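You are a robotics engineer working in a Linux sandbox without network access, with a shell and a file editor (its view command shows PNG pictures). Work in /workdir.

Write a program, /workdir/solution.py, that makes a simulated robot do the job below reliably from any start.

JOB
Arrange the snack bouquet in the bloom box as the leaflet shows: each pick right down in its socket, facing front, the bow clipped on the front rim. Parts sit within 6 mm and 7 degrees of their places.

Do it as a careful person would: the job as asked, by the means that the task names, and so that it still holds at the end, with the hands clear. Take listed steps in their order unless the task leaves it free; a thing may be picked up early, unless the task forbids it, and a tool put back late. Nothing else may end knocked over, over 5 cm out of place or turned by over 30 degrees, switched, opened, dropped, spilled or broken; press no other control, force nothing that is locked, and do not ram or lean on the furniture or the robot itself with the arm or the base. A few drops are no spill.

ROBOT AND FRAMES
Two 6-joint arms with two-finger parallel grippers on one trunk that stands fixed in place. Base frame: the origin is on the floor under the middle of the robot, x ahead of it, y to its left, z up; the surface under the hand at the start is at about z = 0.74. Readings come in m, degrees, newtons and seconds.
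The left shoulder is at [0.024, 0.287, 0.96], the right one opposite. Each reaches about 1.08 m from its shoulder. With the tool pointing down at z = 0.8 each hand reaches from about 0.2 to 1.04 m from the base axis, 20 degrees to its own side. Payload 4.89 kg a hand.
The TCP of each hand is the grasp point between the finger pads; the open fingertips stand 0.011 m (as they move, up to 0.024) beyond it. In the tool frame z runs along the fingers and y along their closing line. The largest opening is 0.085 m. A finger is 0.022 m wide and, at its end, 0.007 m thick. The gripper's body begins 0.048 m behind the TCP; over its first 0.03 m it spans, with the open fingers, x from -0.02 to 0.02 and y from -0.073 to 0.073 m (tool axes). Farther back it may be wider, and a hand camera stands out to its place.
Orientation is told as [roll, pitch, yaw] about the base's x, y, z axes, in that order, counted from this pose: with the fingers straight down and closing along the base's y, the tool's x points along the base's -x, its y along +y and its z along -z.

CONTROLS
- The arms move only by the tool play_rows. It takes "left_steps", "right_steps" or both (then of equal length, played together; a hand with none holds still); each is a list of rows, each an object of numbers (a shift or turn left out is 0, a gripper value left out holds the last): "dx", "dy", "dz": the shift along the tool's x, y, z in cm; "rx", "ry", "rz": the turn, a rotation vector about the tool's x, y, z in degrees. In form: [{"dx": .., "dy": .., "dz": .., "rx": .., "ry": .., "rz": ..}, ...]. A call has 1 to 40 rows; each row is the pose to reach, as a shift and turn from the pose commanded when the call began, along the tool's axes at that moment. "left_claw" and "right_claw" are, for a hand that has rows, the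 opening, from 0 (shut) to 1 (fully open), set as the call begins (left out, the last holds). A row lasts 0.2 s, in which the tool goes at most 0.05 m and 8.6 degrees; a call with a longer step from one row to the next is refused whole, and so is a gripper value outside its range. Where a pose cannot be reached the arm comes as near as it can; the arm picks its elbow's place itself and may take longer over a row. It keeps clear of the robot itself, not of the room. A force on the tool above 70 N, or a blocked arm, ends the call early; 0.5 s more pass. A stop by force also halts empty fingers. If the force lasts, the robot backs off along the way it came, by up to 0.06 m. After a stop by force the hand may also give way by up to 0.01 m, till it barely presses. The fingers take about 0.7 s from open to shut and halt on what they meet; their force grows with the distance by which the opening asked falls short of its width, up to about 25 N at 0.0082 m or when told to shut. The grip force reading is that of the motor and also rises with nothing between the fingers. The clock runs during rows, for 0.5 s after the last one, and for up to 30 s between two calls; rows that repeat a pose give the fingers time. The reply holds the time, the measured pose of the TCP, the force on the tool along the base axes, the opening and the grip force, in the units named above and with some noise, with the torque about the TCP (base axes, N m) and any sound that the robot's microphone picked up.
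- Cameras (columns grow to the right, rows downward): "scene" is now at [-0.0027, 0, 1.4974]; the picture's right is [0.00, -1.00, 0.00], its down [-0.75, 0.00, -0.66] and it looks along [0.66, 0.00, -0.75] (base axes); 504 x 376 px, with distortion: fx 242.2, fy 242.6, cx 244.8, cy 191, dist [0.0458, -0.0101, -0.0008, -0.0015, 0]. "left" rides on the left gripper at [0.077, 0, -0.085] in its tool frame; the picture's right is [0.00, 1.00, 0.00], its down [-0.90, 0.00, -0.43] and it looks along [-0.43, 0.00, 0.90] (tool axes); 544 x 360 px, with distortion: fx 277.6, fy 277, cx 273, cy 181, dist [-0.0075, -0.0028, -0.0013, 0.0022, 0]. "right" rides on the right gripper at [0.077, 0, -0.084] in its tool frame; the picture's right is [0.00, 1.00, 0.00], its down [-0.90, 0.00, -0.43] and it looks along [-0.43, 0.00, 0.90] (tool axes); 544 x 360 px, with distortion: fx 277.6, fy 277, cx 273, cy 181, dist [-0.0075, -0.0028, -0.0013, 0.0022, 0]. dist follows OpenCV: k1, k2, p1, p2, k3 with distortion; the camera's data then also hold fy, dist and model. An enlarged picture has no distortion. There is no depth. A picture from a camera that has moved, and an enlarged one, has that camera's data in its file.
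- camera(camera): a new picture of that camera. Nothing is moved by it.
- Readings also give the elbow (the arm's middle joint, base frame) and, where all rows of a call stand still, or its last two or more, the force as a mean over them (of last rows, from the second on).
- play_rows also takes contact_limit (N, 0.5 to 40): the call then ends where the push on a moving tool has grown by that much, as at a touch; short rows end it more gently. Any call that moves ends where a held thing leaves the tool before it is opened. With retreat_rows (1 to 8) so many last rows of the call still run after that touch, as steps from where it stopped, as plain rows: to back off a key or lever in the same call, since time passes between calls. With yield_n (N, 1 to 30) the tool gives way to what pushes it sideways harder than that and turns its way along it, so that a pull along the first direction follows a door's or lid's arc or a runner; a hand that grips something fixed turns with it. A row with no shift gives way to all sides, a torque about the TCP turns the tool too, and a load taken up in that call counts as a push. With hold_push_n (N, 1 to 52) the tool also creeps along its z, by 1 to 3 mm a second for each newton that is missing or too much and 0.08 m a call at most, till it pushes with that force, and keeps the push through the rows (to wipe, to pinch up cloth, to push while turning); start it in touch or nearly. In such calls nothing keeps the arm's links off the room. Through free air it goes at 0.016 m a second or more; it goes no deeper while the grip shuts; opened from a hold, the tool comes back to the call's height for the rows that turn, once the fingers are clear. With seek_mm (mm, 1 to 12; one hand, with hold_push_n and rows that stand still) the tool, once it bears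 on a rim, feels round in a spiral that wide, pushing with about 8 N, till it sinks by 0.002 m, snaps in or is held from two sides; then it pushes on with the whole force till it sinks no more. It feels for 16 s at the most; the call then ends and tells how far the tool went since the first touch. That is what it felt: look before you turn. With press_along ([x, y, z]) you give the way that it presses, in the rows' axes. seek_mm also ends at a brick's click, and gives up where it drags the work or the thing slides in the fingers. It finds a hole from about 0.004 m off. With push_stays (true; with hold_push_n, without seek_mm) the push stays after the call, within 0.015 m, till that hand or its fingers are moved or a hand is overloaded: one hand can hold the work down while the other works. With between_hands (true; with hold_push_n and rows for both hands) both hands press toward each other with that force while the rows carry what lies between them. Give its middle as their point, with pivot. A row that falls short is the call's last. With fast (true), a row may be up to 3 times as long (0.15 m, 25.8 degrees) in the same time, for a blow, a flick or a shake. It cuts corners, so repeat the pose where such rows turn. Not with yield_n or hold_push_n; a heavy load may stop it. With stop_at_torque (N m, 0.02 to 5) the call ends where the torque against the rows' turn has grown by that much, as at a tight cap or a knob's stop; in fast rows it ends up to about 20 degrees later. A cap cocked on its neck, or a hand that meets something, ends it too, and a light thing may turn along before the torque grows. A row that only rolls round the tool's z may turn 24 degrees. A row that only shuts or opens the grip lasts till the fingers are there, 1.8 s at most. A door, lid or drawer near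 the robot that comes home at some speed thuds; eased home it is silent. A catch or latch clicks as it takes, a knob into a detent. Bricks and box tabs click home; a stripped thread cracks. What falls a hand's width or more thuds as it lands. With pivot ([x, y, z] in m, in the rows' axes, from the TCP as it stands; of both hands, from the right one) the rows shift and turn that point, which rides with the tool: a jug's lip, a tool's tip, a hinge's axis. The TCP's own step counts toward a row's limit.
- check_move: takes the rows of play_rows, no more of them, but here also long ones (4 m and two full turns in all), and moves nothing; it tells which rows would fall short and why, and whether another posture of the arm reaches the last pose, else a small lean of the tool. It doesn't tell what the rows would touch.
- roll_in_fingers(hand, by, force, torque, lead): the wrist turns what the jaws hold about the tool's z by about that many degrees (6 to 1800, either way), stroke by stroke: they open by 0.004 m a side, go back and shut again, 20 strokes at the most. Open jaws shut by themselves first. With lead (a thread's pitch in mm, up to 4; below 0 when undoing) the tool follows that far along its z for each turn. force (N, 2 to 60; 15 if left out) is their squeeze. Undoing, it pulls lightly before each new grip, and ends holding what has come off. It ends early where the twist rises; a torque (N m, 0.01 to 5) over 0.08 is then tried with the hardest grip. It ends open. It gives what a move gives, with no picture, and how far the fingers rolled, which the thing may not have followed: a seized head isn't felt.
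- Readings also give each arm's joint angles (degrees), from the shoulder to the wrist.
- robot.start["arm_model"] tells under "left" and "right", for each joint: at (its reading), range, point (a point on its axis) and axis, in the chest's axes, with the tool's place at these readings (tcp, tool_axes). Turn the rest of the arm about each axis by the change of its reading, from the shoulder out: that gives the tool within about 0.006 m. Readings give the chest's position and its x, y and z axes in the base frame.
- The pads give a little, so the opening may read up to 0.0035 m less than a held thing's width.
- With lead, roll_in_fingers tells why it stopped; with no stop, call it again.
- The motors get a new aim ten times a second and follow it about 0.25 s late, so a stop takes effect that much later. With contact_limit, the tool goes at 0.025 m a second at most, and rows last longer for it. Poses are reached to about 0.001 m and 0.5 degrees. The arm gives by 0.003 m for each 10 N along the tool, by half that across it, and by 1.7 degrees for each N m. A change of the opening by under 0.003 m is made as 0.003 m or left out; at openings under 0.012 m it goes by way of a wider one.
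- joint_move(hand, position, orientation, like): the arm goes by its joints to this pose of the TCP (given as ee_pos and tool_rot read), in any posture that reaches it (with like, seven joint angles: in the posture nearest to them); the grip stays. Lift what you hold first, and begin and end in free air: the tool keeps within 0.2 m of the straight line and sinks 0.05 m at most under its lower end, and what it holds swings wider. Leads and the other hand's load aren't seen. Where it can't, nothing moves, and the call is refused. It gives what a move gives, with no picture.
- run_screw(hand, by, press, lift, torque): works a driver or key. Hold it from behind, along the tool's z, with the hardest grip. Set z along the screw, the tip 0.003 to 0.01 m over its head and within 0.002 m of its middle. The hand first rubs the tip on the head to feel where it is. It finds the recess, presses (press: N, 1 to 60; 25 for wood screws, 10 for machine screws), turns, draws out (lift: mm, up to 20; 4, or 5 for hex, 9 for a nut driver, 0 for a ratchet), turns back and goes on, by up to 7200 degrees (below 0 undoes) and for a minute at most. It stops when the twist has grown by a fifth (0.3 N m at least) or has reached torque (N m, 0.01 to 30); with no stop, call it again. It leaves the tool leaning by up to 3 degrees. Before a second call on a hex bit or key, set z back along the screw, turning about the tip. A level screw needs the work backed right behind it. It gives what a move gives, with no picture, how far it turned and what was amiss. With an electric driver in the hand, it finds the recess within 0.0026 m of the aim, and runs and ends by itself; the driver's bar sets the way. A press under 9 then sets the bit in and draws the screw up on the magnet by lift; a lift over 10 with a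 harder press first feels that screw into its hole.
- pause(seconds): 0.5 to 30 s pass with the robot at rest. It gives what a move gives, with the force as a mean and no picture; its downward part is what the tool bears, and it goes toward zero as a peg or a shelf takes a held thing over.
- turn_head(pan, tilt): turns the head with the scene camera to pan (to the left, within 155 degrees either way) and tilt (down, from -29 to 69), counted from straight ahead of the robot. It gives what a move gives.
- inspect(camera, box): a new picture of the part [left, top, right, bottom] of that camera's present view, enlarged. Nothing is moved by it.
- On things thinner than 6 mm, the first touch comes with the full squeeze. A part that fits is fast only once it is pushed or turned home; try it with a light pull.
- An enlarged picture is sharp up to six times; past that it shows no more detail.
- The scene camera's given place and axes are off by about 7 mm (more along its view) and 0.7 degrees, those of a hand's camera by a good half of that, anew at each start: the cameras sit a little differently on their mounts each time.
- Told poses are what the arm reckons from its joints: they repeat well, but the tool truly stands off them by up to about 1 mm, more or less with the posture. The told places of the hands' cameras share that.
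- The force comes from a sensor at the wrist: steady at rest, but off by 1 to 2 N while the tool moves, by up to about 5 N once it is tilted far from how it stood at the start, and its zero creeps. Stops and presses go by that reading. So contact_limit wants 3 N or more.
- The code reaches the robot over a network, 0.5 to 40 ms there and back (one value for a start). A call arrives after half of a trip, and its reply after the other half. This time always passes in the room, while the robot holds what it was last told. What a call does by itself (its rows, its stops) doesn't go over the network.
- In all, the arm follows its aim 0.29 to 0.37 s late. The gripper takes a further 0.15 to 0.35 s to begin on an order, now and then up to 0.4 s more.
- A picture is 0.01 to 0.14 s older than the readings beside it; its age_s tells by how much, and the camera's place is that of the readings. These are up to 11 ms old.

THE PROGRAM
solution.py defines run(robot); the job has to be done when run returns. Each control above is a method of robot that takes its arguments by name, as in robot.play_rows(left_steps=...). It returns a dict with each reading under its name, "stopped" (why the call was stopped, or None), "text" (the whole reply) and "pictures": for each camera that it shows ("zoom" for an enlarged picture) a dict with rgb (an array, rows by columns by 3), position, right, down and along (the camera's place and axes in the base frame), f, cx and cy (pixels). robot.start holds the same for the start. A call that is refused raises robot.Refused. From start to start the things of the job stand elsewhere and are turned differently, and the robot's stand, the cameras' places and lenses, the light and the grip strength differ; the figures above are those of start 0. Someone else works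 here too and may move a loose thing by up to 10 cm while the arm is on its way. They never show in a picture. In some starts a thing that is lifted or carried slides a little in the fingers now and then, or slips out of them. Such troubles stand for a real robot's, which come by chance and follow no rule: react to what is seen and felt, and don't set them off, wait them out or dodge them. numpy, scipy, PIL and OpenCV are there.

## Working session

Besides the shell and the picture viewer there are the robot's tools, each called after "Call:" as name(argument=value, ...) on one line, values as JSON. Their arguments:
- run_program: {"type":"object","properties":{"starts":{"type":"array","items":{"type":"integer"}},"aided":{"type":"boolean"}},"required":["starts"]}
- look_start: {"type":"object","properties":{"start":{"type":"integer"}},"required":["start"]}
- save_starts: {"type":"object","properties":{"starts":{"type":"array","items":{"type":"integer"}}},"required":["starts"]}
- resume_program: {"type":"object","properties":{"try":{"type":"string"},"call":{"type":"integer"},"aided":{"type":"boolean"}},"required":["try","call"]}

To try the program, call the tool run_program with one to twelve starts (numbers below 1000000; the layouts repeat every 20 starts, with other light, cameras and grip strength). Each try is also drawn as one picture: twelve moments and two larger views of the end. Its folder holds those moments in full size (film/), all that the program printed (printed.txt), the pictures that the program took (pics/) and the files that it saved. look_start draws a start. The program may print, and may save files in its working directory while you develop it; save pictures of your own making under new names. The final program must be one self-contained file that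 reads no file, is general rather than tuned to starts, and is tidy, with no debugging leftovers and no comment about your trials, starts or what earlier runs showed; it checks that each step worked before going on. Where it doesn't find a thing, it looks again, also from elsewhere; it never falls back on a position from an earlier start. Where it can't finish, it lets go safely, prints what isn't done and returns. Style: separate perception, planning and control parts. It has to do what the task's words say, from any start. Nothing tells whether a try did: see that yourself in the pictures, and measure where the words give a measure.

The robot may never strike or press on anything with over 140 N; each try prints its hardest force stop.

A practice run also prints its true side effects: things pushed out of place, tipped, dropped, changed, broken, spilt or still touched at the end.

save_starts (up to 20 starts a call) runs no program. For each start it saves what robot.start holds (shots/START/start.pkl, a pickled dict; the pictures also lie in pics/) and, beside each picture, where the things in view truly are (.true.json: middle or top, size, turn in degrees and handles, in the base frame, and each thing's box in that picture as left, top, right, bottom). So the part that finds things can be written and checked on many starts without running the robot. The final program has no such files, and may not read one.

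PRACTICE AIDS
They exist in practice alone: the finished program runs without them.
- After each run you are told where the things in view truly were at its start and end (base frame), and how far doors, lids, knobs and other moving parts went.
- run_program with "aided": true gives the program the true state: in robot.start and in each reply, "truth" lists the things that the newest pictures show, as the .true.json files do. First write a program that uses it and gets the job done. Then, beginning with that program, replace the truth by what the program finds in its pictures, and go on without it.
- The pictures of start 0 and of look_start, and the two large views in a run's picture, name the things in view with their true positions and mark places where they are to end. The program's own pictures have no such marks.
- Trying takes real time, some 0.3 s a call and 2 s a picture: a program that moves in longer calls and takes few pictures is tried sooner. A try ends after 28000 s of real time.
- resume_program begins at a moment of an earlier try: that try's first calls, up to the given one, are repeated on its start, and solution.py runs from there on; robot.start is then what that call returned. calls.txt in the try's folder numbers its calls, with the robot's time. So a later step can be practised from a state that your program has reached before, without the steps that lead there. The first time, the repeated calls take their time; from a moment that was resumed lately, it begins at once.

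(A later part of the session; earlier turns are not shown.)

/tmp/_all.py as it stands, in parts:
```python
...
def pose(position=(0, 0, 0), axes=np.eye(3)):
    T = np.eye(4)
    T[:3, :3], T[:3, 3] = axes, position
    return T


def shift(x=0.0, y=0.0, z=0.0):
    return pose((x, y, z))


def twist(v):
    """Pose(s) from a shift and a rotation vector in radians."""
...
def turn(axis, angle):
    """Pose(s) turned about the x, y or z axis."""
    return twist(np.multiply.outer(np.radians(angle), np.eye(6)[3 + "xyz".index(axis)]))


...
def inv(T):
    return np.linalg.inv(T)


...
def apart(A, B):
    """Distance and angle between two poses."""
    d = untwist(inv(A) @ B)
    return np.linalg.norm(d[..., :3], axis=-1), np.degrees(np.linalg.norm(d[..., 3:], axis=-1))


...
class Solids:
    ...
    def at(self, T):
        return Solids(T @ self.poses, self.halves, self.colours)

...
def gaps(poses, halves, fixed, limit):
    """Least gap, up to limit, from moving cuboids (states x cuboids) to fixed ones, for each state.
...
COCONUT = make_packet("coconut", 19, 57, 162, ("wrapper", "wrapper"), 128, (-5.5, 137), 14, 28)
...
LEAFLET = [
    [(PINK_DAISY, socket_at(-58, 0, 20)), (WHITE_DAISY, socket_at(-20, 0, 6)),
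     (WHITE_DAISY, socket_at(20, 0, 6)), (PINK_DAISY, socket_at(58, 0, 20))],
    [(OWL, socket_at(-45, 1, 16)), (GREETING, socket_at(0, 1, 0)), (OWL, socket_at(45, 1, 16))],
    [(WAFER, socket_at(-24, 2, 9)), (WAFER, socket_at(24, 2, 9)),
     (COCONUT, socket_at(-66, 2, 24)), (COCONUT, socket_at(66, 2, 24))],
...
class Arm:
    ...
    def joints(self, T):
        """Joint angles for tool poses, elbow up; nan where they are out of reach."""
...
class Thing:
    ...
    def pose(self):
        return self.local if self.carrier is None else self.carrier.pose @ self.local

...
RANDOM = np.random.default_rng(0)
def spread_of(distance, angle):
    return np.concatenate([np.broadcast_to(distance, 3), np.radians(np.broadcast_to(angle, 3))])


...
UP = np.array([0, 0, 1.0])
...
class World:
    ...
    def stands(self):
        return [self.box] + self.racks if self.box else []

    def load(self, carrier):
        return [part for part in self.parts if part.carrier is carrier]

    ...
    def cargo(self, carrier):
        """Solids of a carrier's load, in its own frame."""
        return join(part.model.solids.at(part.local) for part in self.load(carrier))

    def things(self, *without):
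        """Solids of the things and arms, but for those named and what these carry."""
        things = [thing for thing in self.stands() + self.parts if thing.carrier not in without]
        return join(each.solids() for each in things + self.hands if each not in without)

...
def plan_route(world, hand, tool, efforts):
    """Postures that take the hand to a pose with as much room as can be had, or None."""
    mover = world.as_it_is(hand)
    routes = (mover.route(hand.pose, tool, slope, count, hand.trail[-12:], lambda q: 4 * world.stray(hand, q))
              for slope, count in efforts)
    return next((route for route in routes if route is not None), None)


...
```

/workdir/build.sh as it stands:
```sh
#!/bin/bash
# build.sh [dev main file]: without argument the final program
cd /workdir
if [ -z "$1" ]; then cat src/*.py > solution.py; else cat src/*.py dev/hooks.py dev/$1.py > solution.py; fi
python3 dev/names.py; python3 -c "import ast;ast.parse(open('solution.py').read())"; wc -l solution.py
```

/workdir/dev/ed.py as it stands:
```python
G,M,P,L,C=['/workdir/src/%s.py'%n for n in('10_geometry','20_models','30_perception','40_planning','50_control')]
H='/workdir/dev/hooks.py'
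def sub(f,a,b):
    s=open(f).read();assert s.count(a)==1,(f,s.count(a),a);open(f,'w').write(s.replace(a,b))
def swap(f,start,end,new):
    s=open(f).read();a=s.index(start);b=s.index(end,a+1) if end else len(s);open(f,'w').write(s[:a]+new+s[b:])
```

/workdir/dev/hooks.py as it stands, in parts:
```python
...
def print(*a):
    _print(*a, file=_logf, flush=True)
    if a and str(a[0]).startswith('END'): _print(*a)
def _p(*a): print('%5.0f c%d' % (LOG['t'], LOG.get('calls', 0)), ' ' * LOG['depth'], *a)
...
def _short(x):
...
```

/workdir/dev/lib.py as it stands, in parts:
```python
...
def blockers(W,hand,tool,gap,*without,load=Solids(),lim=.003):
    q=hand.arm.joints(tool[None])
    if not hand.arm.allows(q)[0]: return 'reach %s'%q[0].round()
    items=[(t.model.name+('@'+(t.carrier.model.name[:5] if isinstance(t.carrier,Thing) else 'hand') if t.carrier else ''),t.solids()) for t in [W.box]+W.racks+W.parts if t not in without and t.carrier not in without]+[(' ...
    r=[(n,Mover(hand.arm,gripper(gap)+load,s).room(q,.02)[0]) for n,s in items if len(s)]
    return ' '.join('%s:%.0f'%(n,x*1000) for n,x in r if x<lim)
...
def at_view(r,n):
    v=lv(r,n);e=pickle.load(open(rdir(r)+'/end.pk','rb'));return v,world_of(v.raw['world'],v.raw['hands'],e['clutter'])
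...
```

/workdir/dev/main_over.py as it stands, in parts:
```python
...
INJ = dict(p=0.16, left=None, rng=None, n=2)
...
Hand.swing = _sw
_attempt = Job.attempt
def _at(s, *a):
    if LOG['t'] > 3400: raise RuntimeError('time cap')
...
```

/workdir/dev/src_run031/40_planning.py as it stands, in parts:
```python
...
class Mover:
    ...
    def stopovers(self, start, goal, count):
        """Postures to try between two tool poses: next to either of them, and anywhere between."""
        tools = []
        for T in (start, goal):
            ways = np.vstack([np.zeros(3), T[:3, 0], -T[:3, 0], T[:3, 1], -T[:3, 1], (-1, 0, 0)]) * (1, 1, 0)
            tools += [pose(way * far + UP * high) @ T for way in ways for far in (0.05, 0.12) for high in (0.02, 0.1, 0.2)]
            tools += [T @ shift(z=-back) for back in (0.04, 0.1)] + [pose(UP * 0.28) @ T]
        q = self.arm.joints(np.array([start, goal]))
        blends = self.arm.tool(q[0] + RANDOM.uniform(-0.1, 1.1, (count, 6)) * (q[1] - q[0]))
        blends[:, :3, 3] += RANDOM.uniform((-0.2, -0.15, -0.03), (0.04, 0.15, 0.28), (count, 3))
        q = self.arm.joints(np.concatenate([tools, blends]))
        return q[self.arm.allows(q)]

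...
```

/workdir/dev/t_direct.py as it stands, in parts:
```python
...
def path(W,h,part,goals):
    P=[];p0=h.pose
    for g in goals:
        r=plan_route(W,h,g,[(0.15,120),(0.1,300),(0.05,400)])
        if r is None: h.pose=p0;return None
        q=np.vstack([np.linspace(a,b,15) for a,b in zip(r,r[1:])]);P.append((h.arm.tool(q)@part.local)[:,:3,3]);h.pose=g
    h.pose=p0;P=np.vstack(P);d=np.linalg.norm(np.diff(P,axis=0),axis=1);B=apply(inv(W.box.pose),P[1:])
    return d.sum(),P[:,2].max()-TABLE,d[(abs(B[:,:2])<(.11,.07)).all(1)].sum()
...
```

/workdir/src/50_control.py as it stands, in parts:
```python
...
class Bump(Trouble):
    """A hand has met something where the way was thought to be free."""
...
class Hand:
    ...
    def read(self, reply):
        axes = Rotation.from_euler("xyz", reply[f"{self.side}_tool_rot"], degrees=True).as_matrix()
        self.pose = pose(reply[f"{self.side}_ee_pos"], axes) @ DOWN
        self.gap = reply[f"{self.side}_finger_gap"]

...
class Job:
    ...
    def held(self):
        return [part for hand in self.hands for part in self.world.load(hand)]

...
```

```bash
cd /workdir && cat > /tmp/a.py <<'E'
exec(open('/workdir/dev/lib.py').read())
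r='031_start98'
v,W=at_view(r,99);h=W.hands[0];p=W.load(h)[0]
seat=[s for k,s in LEAFLET[2] if k is COCONUT and not any(q.local is s for q in W.parts)][0]
goal=W.box.pose@seat@COCONUT.way_in[0]@inv(p.local)
print(h.arm.joints(h.pose).round(),h.arm.joints(goal).round(),h.pose[:3,3],goal[:3,3],W.hands[1].pose[:3,3])
for z in np.arange(0,.2,.015): print(round(z,3),blockers(W,h,pose(UP*z)@goal,h.gap,p,load=W.cargo(h),lim=.03),'|',blockers(W,h,pose((W.box.pose@seat)[:3,2]*z)@goal,h.gap,p,load=W.cargo(h),lim=.03))
for k in range(3): print([None if x is None else len(x) for x in [plan_route(W,h,goal,[e]) for e in [(.15,120),(.1,300),(.05,400),(0,400)]]])
E
python3 /tmp/a.py
```

```text
[ 41.  42.  34.  69.  98. -48.] [ 43.  58.  29.  79.  98. -46.] [ 0.55 -0.13  1.12] [ 0.59 -0.21  0.96] [ 0.4  -0.62  1.12]
0.0 bloom box:14 flower rack:20 snack rack:20 bow@flowe:20 white daisy@bloom:20 pink daisy@bloom:20 owl@bloom:12 pink daisy@bloom:20 white daisy@bloom:20 greeting@bloom:20 owl@bloom:20 coconut@bloom:20 wafer@bloom:20 money@snack:20 money@snack:20 wafer@bloom:19 money@snack:20 clutter:20 table:20 trunk:20 | bloom box:14 flower rack:20 snack rack:20 bow@flowe:20 white daisy@bloom:20 pink daisy@bloom:20 owl@bloom:12 pink daisy@bloom:20 white daisy@bloom:20 greeting@bloom:20 owl@bloom:20 coconut@bloom:20 wafer@bloom:20 money@snack:20 money@snack:20 wafer@bloom:19 money@snack:20 clutter:20 table:20 trunk:20
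0.015 bloom box:20 flower rack:20 snack rack:20 bow@flowe:20 white daisy@bloom:20 pink daisy@bloom:20 owl@bloom:15 pink daisy@bloom:20 white daisy@bloom:20 greeting@bloom:20 owl@bloom:20 coconut@bloom:20 wafer@bloom:20 money@snack:20 money@snack:20 wafer@bloom:16 money@snack:20 clutter:20 table:20 trunk:20 | bloom box:20 flower rack:20 snack rack:20 bow@flowe:20 white daisy@bloom:20 pink daisy@bloom:20 owl@bloom:15 pink daisy@bloom:20 white daisy@bloom:20 greeting@bloom:20 owl@bloom:20 coconut@bloom:20 wafer@bloom:20 money@snack:20 money@snack:20 wafer@bloom:20 money@snack:20 clutter:20 table:20 trunk:20
0.03 bloom box:20 flower rack:20 snack rack:20 bow@flowe:20 white daisy@bloom:20 pink daisy@bloom:20 owl@bloom:15 pink daisy@bloom:20 white daisy@bloom:20 greeting@bloom:20 owl@bloom:20 coconut@bloom:20 wafer@bloom:20 money@snack:20 money@snack:20 wafer@bloom:14 money@snack:20 clutter:20 table:20 trunk:20 | bloom box:20 flower rack:20 snack rack:20 bow@flowe:20 white daisy@bloom:20 pink daisy@bloom:20 owl@bloom:15 pink daisy@bloom:20 white daisy@bloom:20 greeting@bloom:20 owl@bloom:20 coconut@bloom:20 wafer@bloom:20 money@snack:20 money@snack:20 wafer@bloom:20 money@snack:20 clutter:20 table:20 trunk:20
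0.045 bloom box:20 flower rack:20 snack rack:20 bow@flowe:20 white daisy@bloom:20 pink daisy@bloom:20 owl@bloom:15 pink daisy@bloom:20 white daisy@bloom:20 greeting@bloom:20 owl@bloom:20 coconut@bloom:20 wafer@bloom:20 money@snack:20 money@snack:20 wafer@bloom:12 money@snack:20 clutter:20 table:20 trunk:20 | reach [ 44.  69.   0.  62.  98. -45.]
0.06 reach [ 43.  61.  13.  67.  98. -46.] | reach [ 44.  nan  nan  nan  98. -45.]
0.075 reach [ 43.  67.   0.  59.  98. -46.] | reach [ 44.  nan  nan  nan  98. -45.]
0.09 reach [ 43.  66.   0.  58.  98. -46.] | reach [ 45.  nan  nan  nan  98. -44.]
0.105 reach [ 43.  nan  nan  nan  98. -46.] | reach [ 45.  nan  nan  nan  98. -44.]
0.12 reach [ 43.  nan  nan  nan  98. -46.] | reach [ 45.  nan  nan  nan  98. -44.]
0.135 reach [ 43.  nan  nan  nan  98. -46.] | reach [ 45.  nan  nan  nan  98. -43.]
0.15 reach [ 43.  nan  nan  nan  98. -46.] | reach [ 46.  nan  nan  nan  98. -43.]
0.165 reach [ 43.  nan  nan  nan  98. -46.] | reach [ 46.  nan  nan  nan  98. -43.]
0.18 reach [ 43.  nan  nan  nan  98. -46.] | reach [ 46.  nan  nan  nan  98. -43.]
0.195 reach [ 43.  nan  nan  nan  98. -46.] | reach [ 47.  nan  nan  nan  98. -42.]
[None, None, None, 4]
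[None, None, 3, 4]
[None, None, 4, 4]
```

```bash
cd /workdir && cat > /tmp/e.py <<'E'
import sys; sys.path.insert(0,'/workdir/dev')
from ed import *
sub(L,'''        q = self.arm.joints(np.concatenate([tools, blends]))
''','''        shaken = np.array([start, goal]) @ twist(RANDOM.normal(size=(count // 2, 2, 6)) * spread_of(0.025, 6) - np.eye(6)[2] * 0.05)
        q = self.arm.joints(np.concatenate([tools, blends, *shaken]))
''')
E
python3 /tmp/e.py; sed -i '/^for z in/d' /tmp/a.py; sed -i 's/range(3)/range(6)/' /tmp/a.py; time python3 /tmp/a.py
```

```text
[ 41.  42.  34.  69.  98. -48.] [ 43.  58.  29.  79.  98. -46.] [ 0.55 -0.13  1.12] [ 0.59 -0.21  0.96] [ 0.4  -0.62  1.12]
[5, 4, 4, 4]
[4, 4, 4, 3]
[4, 4, 4, 4]
[4, 4, 4, 4]
[4, 4, 4, 4]
[4, 4, 4, 4]
real	0m10.910s
user	0m11.052s
sys	0m0.056s
```

```bash
cd /workdir && python3 - <<'E'
s=open('dev/main_over.py').read()
s=s.replace("3400","4300").replace("_attempt = Job.attempt\n",'''MOV = dict(n=1, bump=1)
_move = Job.move
def _mv(s, hand, tool, first=True):
    W, r = s.world, INJ['rng']
    if W.load(W.box) and MOV['n'] and apart(hand.pose, hand.home)[0] < 0.02 and not s.held() and r.random() < 0.12:
        for _ in range(50):
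            st = W.stands()[r.choice([0, 0, 1, 2])]; new = shift(*r.uniform(-0.06, 0.06, 2)) @ st.local @ turn('z', r.uniform(-10, 10))
            rest = W.things(st, *s.hands) + W.clutter; b = (st.model.solids + W.cargo(st)).at(new)
            if W.load(st) and gaps(b.poses[None], b.halves, rest, 0.02)[0] > 0.015:
                _p('DROP fake move', st.model.name, _short(st.local), _short(new)); st.local = new; MOV['n'] = 0; break
    _move(s, hand, tool, first)
    if W.load(W.box) and MOV['bump'] and r.random() < 0.004:
        MOV['bump'] = 0; _p('DROP fake bump'); raise Bump('injected bump')
Job.move = _mv
_attempt = Job.attempt
''').replace("W.load(W.box) and","W.box and W.load(W.box) and")
open('dev/main_moved.py','w').write(s)
E
./build.sh main_moved && rm -rf dev/src_run032 && cp -r src dev/src_run032
```

```text
2290 solution.py
```

Call:
run_program(starts=[88,89,90,91,92,93,94,95,96,97], aided=true)

```text
start 88: the program ran to its end; ended at 2035 s after 849 calls; force stops 0; side effects: none; picture: runs/032_start88/film.png
truly, at the start (base frame, m): bloom box middle [0.608, -0.002, 0.774], turned -122.0 degrees; pink daisy pick middle [0.559, -0.347, 0.801], turned -76.0 degrees; white daisy pick middle [0.594, -0.24, 0.801], turned -76.0 degrees; white daisy pick middle [0.618, -0.333, 0.801], turned -76.0 degrees; pink daisy pick middle [0.653, -0.225, 0.801], turned -76.0 degrees; owl pick middle [0.717, -0.21, 0.828], turned -76.0 degrees; greeting pick middle [0.681, -0.317, 0.823], turned -76.0 degrees; owl pick middle [0.74, -0.303, 0.828], turned -76.0 degrees; coconut pick middle [0.484, 0.298, 0.753], turned 58.0 degrees; wafer pick middle [0.61, 0.294, 0.848], turned -74.0 degrees; wafer pick middle [0.637, 0.201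, 0.848], turned -74.0 degrees; coconut pick middle [0.58, 0.185, 0.837], turned -74.0 degrees; money pick middle [0.672, 0.311, 0.874], turned -74.0 degrees; money pick middle [0.699, 0.219, 0.874], turned -74.0 degrees; money pick middle [0.729, 0.328, 0.874], turned -74.0 degrees; clip-on bow middle [0.538, -0.254, 0.786], turned -76.0 degrees
truly, at the end (base frame, m): bloom box middle [0.608, -0.004, 0.774], turned -122.0 degrees; pink daisy pick middle [0.609, 0.083, 0.821], turned -118.0 degrees; white daisy pick middle [0.557, -0.001, 0.823], turned -120.0 degrees; white daisy pick middle [0.583, 0.042, 0.823], turned -125.0 degrees; pink daisy pick middle [0.531, -0.042, 0.821], turned -125.0 degrees; owl pick middle [0.631, 0.059, 0.847], turned -121.0 degrees; greeting pick middle [0.597, 0.004, 0.845], turned -121.0 degrees; owl pick middle [0.563, -0.051, 0.848], turned -122.0 degrees; coconut pick middle [0.563, -0.092, 0.852], turned -122.0 degrees; wafer pick middle [0.635, 0.025, 0.869], turned -122.0 degrees; wafer pick middle [0.595, -0.04, 0.87], turned -121.0 degrees; coconut pick middle [0.668, 0.076, 0.852], turned -122.0 degrees; money pick middle [0.684, 0.046, 0.89], turned -123.0 degrees; money pick middle [0.641, -0.024, 0.896], turned -122.0 degrees; money pick middle [0.597, -0.094, 0.89], turned -124.0 degrees; clip-on bow middle [0.557, 0.03, 0.795], turned -122.0 degrees
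END [] cpu 125

start 89: the program ran to its end; ended at 4325 s after 1584 calls; force stops 0; side effects: none; picture: runs/032_start89/film.png
truly, at the start (base frame, m): bloom box middle [0.692, -0.078, 0.774], turned -137.0 degrees; pink daisy pick middle [0.529, -0.372, 0.762], turned 102.0 degrees; white daisy pick middle [0.593, -0.303, 0.801], turned -100.0 degrees; white daisy pick middle [0.577, -0.397, 0.801], turned -100.0 degrees; pink daisy pick middle [0.631, -0.316, 0.762], turned 167.0 degrees; owl pick middle [0.717, -0.324, 0.828], turned -100.0 degrees; greeting pick middle [0.641, -0.409, 0.823], turned -100.0 degrees; owl pick middle [0.7, -0.419, 0.828], turned -100.0 degrees; coconut pick middle [0.587, 0.211, 0.754], turned 42.0 degrees; wafer pick middle [0.703, 0.202, 0.848], turned -97.0 degrees; wafer pick middle [0.691, 0.106, 0.848], turned -97.0 degrees; coconut pick middle [0.632, 0.114, 0.837], turned -97.0 degrees; money pick middle [0.766, 0.194, 0.874], turned -97.0 degrees; money pick middle [0.755, 0.099, 0.874], turned -97.0 degrees; money pick middle [0.826, 0.187, 0.874], turned -97.0 degrees; clip-on bow middle [0.536, -0.292, 0.786], turned -100.0 degrees
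truly, at the end (base frame, m): bloom box middle [0.691, -0.079, 0.774], turned -137.0 degrees; pink daisy pick middle [0.714, 0.004, 0.821], turned -133.0 degrees; white daisy pick middle [0.642, -0.063, 0.823], turned -137.0 degrees; white daisy pick middle [0.678, -0.029, 0.823], turned -134.0 degrees; pink daisy pick middle [0.606, -0.096, 0.821], turned -136.0 degrees; owl pick middle [0.635, -0.113, 0.848], turned -138.0 degrees; greeting pick middle [0.682, -0.069, 0.845], turned -136.0 degrees; owl pick middle [0.73, -0.025, 0.847], turned -137.0 degrees; coconut pick middle [0.624, -0.152, 0.852], turned -138.0 degrees; wafer pick middle [0.725, -0.058, 0.869], turned -136.0 degrees; wafer pick middle [0.668, -0.111, 0.87], turned -138.0 degrees; coconut pick middle [0.769, -0.017, 0.852], turned -137.0 degrees; money pick middle [0.778, -0.051, 0.89], turned -134.0 degrees; money pick middle [0.658, -0.163, 0.891], turned -136.0 degrees; money pick middle [0.718, -0.107, 0.896], turned -137.0 degrees; clip-on bow middle [0.535, -0.293, 0.786], turned -100.0 degrees
CRASH
END ['bow'] cpu 463

start 90: the program ran to its end; ended at 3428 s after 1265 calls; force stops 0; side effects: none; picture: runs/032_start90/film.png
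truly, at the start (base frame, m): bloom box middle [0.542, 0.105, 0.774], turned 43.0 degrees; pink daisy pick middle [0.48, -0.282, 0.762], turned 2.0 degrees; white daisy pick middle [0.516, -0.18, 0.801], turned -88.0 degrees; white daisy pick middle [0.52, -0.276, 0.801], turned -88.0 degrees; pink daisy pick middle [0.576, -0.178, 0.801], turned -88.0 degrees; owl pick middle [0.642, -0.176, 0.828], turned -88.0 degrees; greeting pick middle [0.586, -0.274, 0.823], turned -88.0 degrees; owl pick middle [0.646, -0.272, 0.828], turned -88.0 degrees; coconut pick middle [0.521, 0.384, 0.837], turned -93.0 degrees; wafer pick middle [0.581, 0.381, 0.848], turned -93.0 degrees; wafer pick middle [0.576, 0.285, 0.848], turned -93.0 degrees; coconut pick middle [0.517, 0.288, 0.837], turned -93.0 degrees; money pick middle [0.645, 0.378, 0.874], turned -93.0 degrees; money pick middle [0.64, 0.282, 0.874], turned -93.0 degrees; money pick middle [0.704, 0.375, 0.874], turned -93.0 degrees; clip-on bow middle [0.458, -0.183, 0.786], turned -88.0 degrees
truly, at the end (base frame, m): bloom box middle [0.54, 0.106, 0.774], turned 42.0 degrees; pink daisy pick middle [0.625, 0.122, 0.821], turned 42.0 degrees; white daisy pick middle [0.552, 0.055, 0.823], turned 38.0 degrees; white daisy pick middle [0.589, 0.089, 0.823], turned 38.0 degrees; pink daisy pick middle [0.517, 0.023, 0.821], turned 45.0 degrees; owl pick middle [0.598, 0.139, 0.847], turned 41.0 degrees; greeting pick middle [0.55, 0.096, 0.845], turned 42.0 degrees; owl pick middle [0.501, 0.052, 0.847], turned 42.0 degrees; coconut pick middle [0.461, 0.045, 0.852], turned 41.0 degrees; wafer pick middle [0.506, 0.085, 0.869], turned 39.0 degrees; wafer pick middle [0.565, 0.138, 0.869], turned 41.0 degrees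; coconut pick middle [0.609, 0.178, 0.852], turned 43.0 degrees; money pick middle [0.453, 0.079, 0.89], turned 42.0 degrees; money pick middle [0.575, 0.19, 0.89], turned 42.0 degrees; money pick middle [0.515, 0.135, 0.896], turned 42.0 degrees; clip-on bow middle [0.584, 0.062, 0.794], turned 42.0 degrees
END [] cpu 312

start 91: the program ran to its end; ended at 2842 s after 1102 calls; force stops 0; side effects: none; picture: runs/032_start91/film.png
truly, at the start (base frame, m): bloom box middle [0.604, -0.064, 0.774], turned -38.0 degrees; pink daisy pick middle [0.568, -0.462, 0.801], turned -64.0 degrees; white daisy pick middle [0.575, -0.35, 0.771], turned -46.0 degrees; white daisy pick middle [0.622, -0.435, 0.801], turned -64.0 degrees; pink daisy pick middle [0.633, -0.323, 0.801], turned -64.0 degrees; owl pick middle [0.692, -0.293, 0.828], turned -64.0 degrees; greeting pick middle [0.681, -0.406, 0.823], turned -64.0 degrees; owl pick middle [0.734, -0.379, 0.828], turned -64.0 degrees; coconut pick middle [0.573, 0.222, 0.837], turned -99.0 degrees; wafer pick middle [0.631, 0.213, 0.848], turned -99.0 degrees; wafer pick middle [0.617, 0.118, 0.848], turned -99.0 degrees; coconut pick middle [0.558, 0.127, 0.837], turned -99.0 degrees; money pick middle [0.695, 0.203, 0.874], turned -99.0 degrees; money pick middle [0.68, 0.108, 0.874], turned -99.0 degrees; money pick middle [0.754, 0.194, 0.874], turned -99.0 degrees; clip-on bow middle [0.527, -0.376, 0.786], turned -64.0 degrees
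truly, at the end (base frame, m): bloom box middle [0.604, -0.063, 0.774], turned -38.0 degrees; pink daisy pick middle [0.518, -0.054, 0.821], turned -41.0 degrees; white daisy pick middle [0.596, -0.114, 0.823], turned -38.0 degrees; white daisy pick middle [0.556, -0.084, 0.823], turned -41.0 degrees; pink daisy pick middle [0.634, -0.144, 0.821], turned -39.0 degrees; owl pick middle [0.544, -0.034, 0.847], turned -36.0 degrees; greeting pick middle [0.596, -0.074, 0.845], turned -38.0 degrees; owl pick middle [0.647, -0.113, 0.848], turned -38.0 degrees; coconut pick middle [0.53, 0.004, 0.852], turned -40.0 degrees; wafer pick middle [0.578, -0.033, 0.869], turned -38.0 degrees; wafer pick middle [0.639, -0.081, 0.87], turned -38.0 degrees; coconut pick middle [0.687, -0.117, 0.852], turned -36.0 degrees; money pick middle [0.563, 0.02, 0.89], turned -38.0 degrees; money pick middle [0.693, -0.083, 0.89], turned -38.0 degrees; money pick middle [0.627, -0.034, 0.896], turned -38.0 degrees; clip-on bow middle [0.566, -0.11, 0.796], turned -39.0 degrees
END [] cpu 322

start 92: the program ran to its end; ended at 3044 s after 1098 calls; force stops 0; side effects: none; picture: runs/032_start92/film.png
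truly, at the start (base frame, m): bloom box middle [0.571, -0.023, 0.774], turned 139.0 degrees; pink daisy pick middle [0.466, -0.261, 0.748], turned 172.0 degrees; white daisy pick middle [0.573, -0.191, 0.801], turned -98.0 degrees; white daisy pick middle [0.559, -0.286, 0.801], turned -98.0 degrees; pink daisy pick middle [0.632, -0.2, 0.801], turned -98.0 degrees; owl pick middle [0.697, -0.209, 0.828], turned -98.0 degrees; greeting pick middle [0.624, -0.296, 0.823], turned -98.0 degrees; owl pick middle [0.683, -0.304, 0.828], turned -98.0 degrees; coconut pick middle [0.501, 0.216, 0.761], turned 81.0 degrees; wafer pick middle [0.589, 0.243, 0.848], turned -88.0 degrees; wafer pick middle [0.592, 0.147, 0.848], turned -88.0 degrees; coconut pick middle [0.532, 0.145, 0.837], turned -88.0 degrees; money pick middle [0.653, 0.245, 0.874], turned -88.0 degrees; money pick middle [0.656, 0.149, 0.874], turned -88.0 degrees; money pick middle [0.713, 0.246, 0.874], turned -88.0 degrees; clip-on bow middle [0.515, -0.183, 0.786], turned -98.0 degrees
truly, at the end (base frame, m): bloom box middle [0.57, -0.024, 0.774], turned 139.0 degrees; pink daisy pick middle [0.544, 0.059, 0.821], turned 143.0 degrees; white daisy pick middle [0.619, -0.006, 0.823], turned 138.0 degrees; white daisy pick middle [0.581, 0.026, 0.823], turned 141.0 degrees; pink daisy pick middle [0.655, -0.038, 0.821], turned 141.0 degrees; owl pick middle [0.531, 0.029, 0.847], turned 138.0 degrees; greeting pick middle [0.579, -0.014, 0.845], turned 140.0 degrees; owl pick middle [0.628, -0.057, 0.847], turned 139.0 degrees; coconut pick middle [0.489, 0.035, 0.852], turned 141.0 degrees; wafer pick middle [0.535, -0.005, 0.87], turned 138.0 degrees; wafer pick middle [0.593, -0.056, 0.87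], turned 140.0 degrees; coconut pick middle [0.64, -0.096, 0.852], turned 139.0 degrees; money pick middle [0.606, -0.109, 0.89], turned 139.0 degrees; money pick middle [0.481, 0.0, 0.89], turned 138.0 degrees; money pick middle [0.544, -0.054, 0.896], turned 139.0 degrees; clip-on bow middle [0.612, 0.02, 0.794], turned 139.0 degrees
END [] cpu 407

start 93: the program ran to its end; ended at 3965 s after 1514 calls; force stops 0; side effects: none; picture: runs/032_start93/film.png
truly, at the start (base frame, m): bloom box middle [0.644, -0.098, 0.774], turned 107.0 degrees; pink daisy pick middle [0.62, -0.41, 0.748], turned -9.0 degrees; white daisy pick middle [0.704, -0.304, 0.801], turned -85.0 degrees; white daisy pick middle [0.712, -0.399, 0.801], turned -85.0 degrees; pink daisy pick middle [0.764, -0.298, 0.801], turned -85.0 degrees; owl pick middle [0.829, -0.293, 0.828], turned -85.0 degrees; greeting pick middle [0.778, -0.394, 0.823], turned -85.0 degrees; owl pick middle [0.837, -0.389, 0.828], turned -85.0 degrees; coconut pick middle [0.516, 0.195, 0.837], turned -85.0 degrees; wafer pick middle [0.576, 0.201, 0.848], turned -85.0 degrees; wafer pick middle [0.584, 0.105, 0.848], turned -85.0 degrees; coconut pick middle [0.525, 0.1, 0.837], turned -85.0 degrees; money pick middle [0.64, 0.206, 0.874], turned -85.0 degrees; money pick middle [0.648, 0.111, 0.874], turned -85.0 degrees; money pick middle [0.699, 0.212, 0.874], turned -85.0 degrees; clip-on bow middle [0.646, -0.308, 0.786], turned -85.0 degrees
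truly, at the end (base frame, m): bloom box middle [0.642, -0.089, 0.774], turned 105.0 degrees; pink daisy pick middle [0.668, -0.006, 0.821], turned 102.0 degrees; white daisy pick middle [0.692, -0.101, 0.823], turned 105.0 degrees; white daisy pick middle [0.68, -0.053, 0.823], turned 104.0 degrees; pink daisy pick middle [0.705, -0.148, 0.821], turned 105.0 degrees; owl pick middle [0.672, -0.148, 0.847], turned 104.0 degrees; greeting pick middle [0.656, -0.086, 0.845], turned 103.0 degrees; owl pick middle [0.639, -0.023, 0.848], turned 106.0 degrees; coconut pick middle [0.661, -0.187, 0.852], turned 105.0 degrees; wafer pick middle [0.645, -0.128, 0.869], turned 102.0 degrees; wafer pick middle [0.625, -0.053, 0.869], turned 106.0 degrees; coconut pick middle [0.61, 0.006, 0.852], turned 105.0 degrees; money pick middle [0.584, -0.019, 0.89], turned 105.0 degrees; money pick middle [0.626, -0.178, 0.89], turned 106.0 degrees; money pick middle [0.606, -0.099, 0.896], turned 105.0 degrees; clip-on bow middle [0.701, -0.073, 0.794], turned 105.0 degrees
END [] cpu 334

start 94: the program ran to its end; ended at 3928 s after 1257 calls; force stops 0; side effects: none; picture: runs/032_start94/film.png
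truly, at the start (base frame, m): bloom box middle [0.63, 0.052, 0.774], turned 66.0 degrees; pink daisy pick middle [0.612, -0.321, 0.801], turned -90.0 degrees; white daisy pick middle [0.672, -0.225, 0.801], turned -90.0 degrees; white daisy pick middle [0.651, -0.316, 0.762], turned -160.0 degrees; pink daisy pick middle [0.732, -0.225, 0.801], turned -90.0 degrees; owl pick middle [0.798, -0.225, 0.828], turned -90.0 degrees; greeting pick middle [0.738, -0.321, 0.823], turned -90.0 degrees; owl pick middle [0.798, -0.321, 0.828], turned -90.0 degrees; coconut pick middle [0.531, 0.386, 0.747], turned 21.0 degrees; wafer pick middle [0.64, 0.364, 0.848], turned -85.0 degrees; wafer pick middle [0.648, 0.268, 0.848], turned -85.0 degrees; coconut pick middle [0.59, 0.205, 0.747], turned -90.0 degrees; money pick middle [0.703, 0.369, 0.874], turned -85.0 degrees; money pick middle [0.711, 0.274, 0.874], turned -85.0 degrees; money pick middle [0.763, 0.374, 0.874], turned -85.0 degrees; clip-on bow middle [0.613, -0.225, 0.786], turned -90.0 degrees
truly, at the end (base frame, m): bloom box middle [0.628, 0.052, 0.774], turned 66.0 degrees; pink daisy pick middle [0.64, -0.034, 0.821], turned 64.0 degrees; white daisy pick middle [0.66, 0.011, 0.823], turned 64.0 degrees; white daisy pick middle [0.68, 0.056, 0.823], turned 65.0 degrees; pink daisy pick middle [0.699, 0.101, 0.821], turned 70.0 degrees; owl pick middle [0.667, 0.106, 0.847], turned 67.0 degrees; greeting pick middle [0.641, 0.047, 0.845], turned 66.0 degrees; owl pick middle [0.615, -0.013, 0.848], turned 66.0 degrees; coconut pick middle [0.581, -0.036, 0.852], turned 66.0 degrees; wafer pick middle [0.606, 0.019, 0.869], turned 67.0 degrees; wafer pick middle [0.637, 0.09, 0.869], turned 66.0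 degrees; coconut pick middle [0.661, 0.146, 0.852], turned 67.0 degrees; money pick middle [0.56, -0.009, 0.89], turned 66.0 degrees; money pick middle [0.592, 0.068, 0.896], turned 69.0 degrees; money pick middle [0.626, 0.143, 0.89], turned 64.0 degrees; clip-on bow middle [0.685, 0.029, 0.794], turned 67.0 degrees
END [] cpu 988

start 95: the program ran to its end; ended at 3962 s after 1493 calls; force stops 0; side effects: none; picture: runs/032_start95/film.png
truly, at the start (base frame, m): bloom box middle [0.481, 0.085, 0.774], turned 163.0 degrees; pink daisy pick middle [0.45, -0.263, 0.801], turned -93.0 degrees; white daisy pick middle [0.516, -0.171, 0.801], turned -93.0 degrees; white daisy pick middle [0.51, -0.267, 0.801], turned -93.0 degrees; pink daisy pick middle [0.576, -0.174, 0.801], turned -93.0 degrees; owl pick middle [0.641, -0.178, 0.828], turned -93.0 degrees; greeting pick middle [0.576, -0.27, 0.823], turned -93.0 degrees; owl pick middle [0.636, -0.274, 0.828], turned -93.0 degrees; coconut pick middle [0.399, 0.386, 0.837], turned -88.0 degrees; wafer pick middle [0.458, 0.388, 0.848], turned -88.0 degrees; wafer pick middle [0.462, 0.292, 0.848], turned -88.0 degrees; coconut pick middle [0.402, 0.29, 0.837], turned -88.0 degrees; money pick middle [0.522, 0.39, 0.874], turned -88.0 degrees; money pick middle [0.526, 0.294, 0.874], turned -88.0 degrees; money pick middle [0.582, 0.393, 0.874], turned -88.0 degrees; clip-on bow middle [0.457, -0.167, 0.786], turned -93.0 degrees
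truly, at the end (base frame, m): bloom box middle [0.379, 0.012, 0.774], turned 85.0 degrees; pink daisy pick middle [0.417, -0.065, 0.821], turned 87.0 degrees; white daisy pick middle [0.422, -0.017, 0.823], turned 85.0 degrees; white daisy pick middle [0.426, 0.033, 0.823], turned 88.0 degrees; pink daisy pick middle [0.431, 0.081, 0.821], turned 85.0 degrees; owl pick middle [0.398, 0.075, 0.847], turned 84.0 degrees; greeting pick middle [0.392, 0.011, 0.845], turned 85.0 degrees; owl pick middle [0.386, -0.054, 0.847], turned 84.0 degrees; coconut pick middle [0.362, -0.086, 0.852], turned 86.0 degrees; wafer pick middle [0.367, -0.026, 0.869], turned 82.0 degrees; wafer pick middle [0.375, 0.051, 0.869], turned 84.0 degrees; coconut pick middle [0.38, 0.111, 0.852], turned 83.0 degrees; money pick middle [0.341, 0.015, 0.896], turned 82.0 degrees; money pick middle [0.347, 0.097, 0.89], turned 85.0 degrees; money pick middle [0.322, -0.073, 0.906], turned 83.0 degrees; clip-on bow middle [0.44, 0.006, 0.794], turned 85.0 degrees
END [] cpu 487

start 96: the program ran to its end; ended at 4106 s after 1341 calls; force stops 0; side effects: none; picture: runs/032_start96/film.png
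truly, at the start (base frame, m): bloom box middle [0.582, 0.036, 0.774], turned -18.0 degrees; pink daisy pick middle [0.446, -0.289, 0.801], turned -75.0 degrees; white daisy pick middle [0.479, -0.181, 0.801], turned -75.0 degrees; white daisy pick middle [0.504, -0.274, 0.801], turned -75.0 degrees; pink daisy pick middle [0.553, -0.161, 0.771], turned 112.0 degrees; owl pick middle [0.601, -0.148, 0.828], turned -75.0 degrees; greeting pick middle [0.568, -0.256, 0.823], turned -75.0 degrees; owl pick middle [0.626, -0.241, 0.828], turned -75.0 degrees; coconut pick middle [0.591, 0.324, 0.76], turned 133.0 degrees; wafer pick middle [0.576, 0.279, 0.848], turned -82.0 degrees; wafer pick middle [0.59, 0.184, 0.848], turned -82.0 degrees; coconut pick middle [0.531, 0.175, 0.837], turned -82.0 degrees; money pick middle [0.64, 0.288, 0.874], turned -82.0 degrees; money pick middle [0.653, 0.193, 0.874], turned -82.0 degrees; money pick middle [0.699, 0.296, 0.874], turned -82.0 degrees; clip-on bow middle [0.422, -0.196, 0.786], turned -75.0 degrees
truly, at the end (base frame, m): bloom box middle [0.582, 0.037, 0.774], turned -18.0 degrees; pink daisy pick middle [0.498, 0.017, 0.821], turned -14.0 degrees; white daisy pick middle [0.544, 0.002, 0.823], turned -21.0 degrees; white daisy pick middle [0.592, -0.013, 0.823], turned -15.0 degrees; pink daisy pick middle [0.638, -0.028, 0.821], turned -21.0 degrees; owl pick middle [0.64, 0.005, 0.847], turned -17.0 degrees; greeting pick middle [0.578, 0.025, 0.845], turned -17.0 degrees; owl pick middle [0.516, 0.044, 0.847], turned -17.0 degrees; coconut pick middle [0.679, 0.014, 0.852], turned -16.0 degrees; wafer pick middle [0.547, 0.056, 0.869], turned -19.0 degrees; wafer pick middle [0.621, 0.033, 0.869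], turned -16.0 degrees; coconut pick middle [0.489, 0.075, 0.852], turned -19.0 degrees; money pick middle [0.514, 0.099, 0.89], turned -19.0 degrees; money pick middle [0.672, 0.048, 0.89], turned -18.0 degrees; money pick middle [0.593, 0.074, 0.896], turned -20.0 degrees; clip-on bow middle [0.564, -0.021, 0.795], turned -18.0 degrees
END [] cpu 1011

start 97: the program ran to its end; ended at 3240 s after 1223 calls; force stops 0; side effects: none; picture: runs/032_start97/film.png
truly, at the start (base frame, m): bloom box middle [0.714, 0.047, 0.774], turned 7.0 degrees; pink daisy pick middle [0.635, -0.232, 0.801], turned -91.0 degrees; white daisy pick middle [0.698, -0.137, 0.801], turned -91.0 degrees; white daisy pick middle [0.695, -0.233, 0.801], turned -91.0 degrees; pink daisy pick middle [0.758, -0.139, 0.801], turned -91.0 degrees; owl pick middle [0.823, -0.14, 0.828], turned -91.0 degrees; greeting pick middle [0.761, -0.235, 0.823], turned -91.0 degrees; owl pick middle [0.821, -0.236, 0.828], turned -91.0 degrees; coconut pick middle [0.519, 0.269, 0.837], turned -78.0 degrees; wafer pick middle [0.578, 0.281, 0.848], turned -78.0 degrees; wafer pick middle [0.597, 0.187, 0.848], turned -78.0 degrees; coconut pick middle [0.538, 0.175, 0.837], turned -78.0 degrees; money pick middle [0.64, 0.294, 0.874], turned -78.0 degrees; money pick middle [0.659, 0.2, 0.874], turned -78.0 degrees; money pick middle [0.699, 0.306, 0.874], turned -78.0 degrees; clip-on bow middle [0.639, -0.136, 0.786], turned -91.0 degrees
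truly, at the end (base frame, m): bloom box middle [0.713, 0.048, 0.774], turned 6.0 degrees; pink daisy pick middle [0.645, -0.005, 0.821], turned 10.0 degrees; white daisy pick middle [0.693, 0.0, 0.823], turned 6.0 degrees; white daisy pick middle [0.742, 0.005, 0.823], turned 2.0 degrees; pink daisy pick middle [0.68, -0.002, 0.812], turned 143.0 degrees; owl pick middle [0.778, 0.042, 0.847], turned 6.0 degrees; greeting pick middle [0.714, 0.034, 0.845], turned 7.0 degrees; owl pick middle [0.65, 0.027, 0.847], turned 6.0 degrees; coconut pick middle [0.613, 0.044, 0.852], turned 7.0 degrees; wafer pick middle [0.673, 0.051, 0.869], turned 6.0 degrees; wafer pick middle [0.75, 0.059, 0.869], turned 5.0 degrees; coconut pick middle [0.81, 0.066, 0.852], turned 6.0 degrees; money pick middle [0.626, 0.077, 0.89], turned 6.0 degrees; money pick middle [0.708, 0.086, 0.896], turned 6.0 degrees; money pick middle [0.79, 0.095, 0.89], turned 6.0 degrees; clip-on bow middle [0.722, -0.013, 0.795], turned 5.0 degrees
END ['pink daisy'] cpu 343
```

```bash
cd /workdir && ls && ls runs 2>/dev/null | tail -5; cat dev/tr.sh; cat dev/l.sh; wc -l src/*
```

```text
build.sh
dev
m0.png
m1.png
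pics
runs
shots
solution.py
src
start0
tab.py
v.png
v2.png
032_start93
032_start94
032_start95
032_start96
032_start97
#!/bin/bash
for d in /workdir/runs/$1*; do echo "== $(basename $d)"; grep -n 'Trouble:\|DROP\|nowhere\|Error' $d/log.txt | grep -v 'injected\|EXC' | sed 's/Trouble: //; s/  */ /g' | cut -c1-${2:-90} | awk -F: '{k=$2; if(k==p){n++} else {if(n)printf " x%d",n+1; printf "\n%s",$0; n=0}; p=k} END{if(n)printf " x%d",n+1; print ""}' | grep .; done
#!/bin/bash
# l.sh RUN from to
sed -n "$2,$3p" /workdir/runs/$1/log.txt | grep -v 'make_way\|route [0-9]\|EXC in\| fill \|pick_up \| study \|recover \| gauge [lr]' | awk '/ fit v/{f=$0;next} {if(f&&!/find_held/)print f;f="";print}' | sed 's/  */ /g; s/ c[0-9]* / /' | cut -c1-${4:-120}
   171 src/10_geometry.py
   257 src/20_models.py
   437 src/30_perception.py
   470 src/40_planning.py
   809 src/50_control.py
  2144 total
```

```bash
cd /workdir && bash dev/tr.sh 032 170 | head -150
```

```text
== 032_start88
58: 263 c120 DROP white daisy <[591. 39. 866.] -123>
66: 273 c123 DROP fake bump
253: 1009 c430 DROP fake move snack rack <[661. 257. 740.] -74> <[666. 284. 740.] -77>
257:the snack rack is not where it was.
323:the fingers did not close on the coconut.
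414:the money did not go into its seat.
== 032_start89
28:the fingers did not close on the pink daisy. x2
46:stopped in row 10 (right hand): the held thing left the tool; the commanded pose is now the measured one.
122:the white daisy did not go into its seat.
254: 1093 c428 DROP fake bump
262: 1097 c431 DROP fake move bloom box <[700. -69. 740.] -137> <[ 658. -100. 740.] -137>
315: 1296 c513 DROP owl <[ 627. -127. 841.] -143>
341:the owl is not where it lay. x2
402:stopped in row 24 (left hand): the held thing left the tool; the commanded pose is now the measured one.
476:the wafer has slid in the fingers.
526:the fingers did not close on the coconut.
550:the coconut has slid in the fingers.
610: 2680 c1005 DROP coconut <[ 650. -183. 1045.] -132>
676:no free way for the right hand. x4
768:the coconut did not go into its seat.
817:the money did not go into its seat. x2
857:no room to put the money in as it is held. x2
900:the money did not go into its seat. x2
1026: if LOG['t'] > 4300: raise RuntimeError('time cap')
1028:RuntimeError: time cap
1040: if LOG['t'] > 4300: raise RuntimeError('time cap')
1042:RuntimeError: time cap
1059: if LOG['t'] > 4300: raise RuntimeError('time cap')
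1061:RuntimeError: time cap
1079: if LOG['t'] > 4300: raise RuntimeError('time cap')
1081:RuntimeError: time cap
== 032_start90
28:the fingers did not close on the pink daisy.
201: 882 c364 DROP owl <[534. 154. 931.] 45>
209: 893 c367 DROP fake move flower rack <[ 556. -226. 740.] -89> <[ 606. -223. 740.] -96>
238:stopped in row 16 (left hand): the arm was blocked (forearm on something outside); the commanded pose is now the measured one.
365: 1664 c634 DROP wafer <[535. 146. 901.] 41>
459: 2067 c789 DROP fake bump
481:no place to look from. x8
646:no free way for the left hand. x2
664:stopped in row 12 (left hand): the arm was blocked (forearm on something outside); the commanded pose is now the measured one.
785:the bow did not go home.
== 032_start91
49:the fingers did not close on the white daisy.
89: 374 c170 DROP pink daisy <[ 614. -141. 869.] -38>
137: 576 c249 DROP pink daisy <[ 640. -142. 850.] -38>
221: 944 c388 DROP fake bump
243:no place to look from. x8
325: 1108 c478 DROP fake move snack rack <[651. 153. 740.] -98> <[595. 197. 740.] -90>
562:the money did not go into its seat.
594:no free way for the left hand. x2
== 032_start92
28:the fingers did not close on the pink daisy.
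178: 796 c323 DROP greeting <[580. -17. 934.] 138>
270:no free way for the left hand. x2
319:the fingers did not close on the coconut.
376: 1687 c632 DROP wafer <[538. -19. 927.] 135>
438: 1976 c740 DROP fake move flower rack <[ 604. -243. 740.] -99> <[ 647. -302. 740.] -101>
508:no free way for the left hand. x3
597: 2705 c959 DROP fake bump
== 032_start93
28:the fingers did not close on the pink daisy. x3
142:stopped in row 26 (right hand): the held thing left the tool; the commanded pose is now the measured one.
200:stopped in row 8 (right hand): the held thing left the tool; the commanded pose is now the measured one.
249: 1032 c420 DROP greeting <[620. -85. 841.] 113>
279:the bloom box is not where it was.
281:stopped in row 4 (left hand): the held thing left the tool; the commanded pose is now the measured one.
377: 1559 c628 DROP wafer <[ 621. -161. 898.] 91>
409:The wafer is nowhere to be seen.
433: 2034 c797 DROP fake move bloom box <[645. -88. 740.] 105> <[ 613. -121. 740.] 101>
441:stopped in row 27 (right hand): the held thing left the tool; the commanded pose is now the measured one.
483:the bloom box is not where it was.
503:no free way for the left hand. x2
540:the coconut has slid in the fingers.
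586:the wafer is not where it lay.
730:no free way for the right hand. x2
== 032_start94
70:the fingers did not close on the white daisy.
101: 491 c202 DROP fake bump
200:no free way for the left hand. x4
358:the wafer did not go into its seat. x2
428:the fingers did not close on the coconut. x2
505:no free way for the left hand. x15
722: 2969 c918 DROP money <[561. 81. 918.] 67>
761:no free way for the left hand.
783:no free way for the right hand. x3
839:the money did not go into its seat. x3
== 032_start95
37: 180 c84 DROP pink daisy <[539. 102. 833.] 163>
249: 1073 c433 DROP wafer <[480. 18. 900.] 176>
300: 1306 c519 DROP fake move bloom box <[482. 85. 740.] 163> <[474. 126. 740.] 166>
322:the bloom box is not where it was.
414:no free way for the left hand. x5
541:the money did not go into its seat. x6
679: 2755 c1018 DROP fake bump
715:the fingers met something on their way to the money. x2
755:stopped in row 8 (left hand): the held thing left the tool; the commanded pose is now the measured one.
798:the bloom box is not where it was. x2
855:the money did not go into its seat.
867:the right hand did not get where it was sent.
886:no place to look from. x2
== 032_start96
91:the fingers did not close on the pink daisy.
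134: 606 c256 DROP fake move snack rack <[621. 236. 740.] -82> <[679. 293. 740.] -90>
178: 764 c323 DROP greeting <[554. -13. 936.] -15>
259:the snack rack is not where it was.
303:no free way for the left hand. x2
328:the fingers did not close on the coconut.
473:no free way for the left hand. x3
551:no free way for the right hand. x16
== 032_start97
103: 467 c200 DROP pink daisy <[609. 76. 891.] -22>
129:The pink daisy is nowhere to be seen.
143: 1031 c397 DROP fake move snack rack <[625. 241. 740.] -79> <[634. 283. 740.] -82>
148:The pink daisy is nowhere to be seen. x2
249:the snack rack is not where it was.
383:no free way for the left hand.
485:The pink daisy is nowhere to be seen. x2
```

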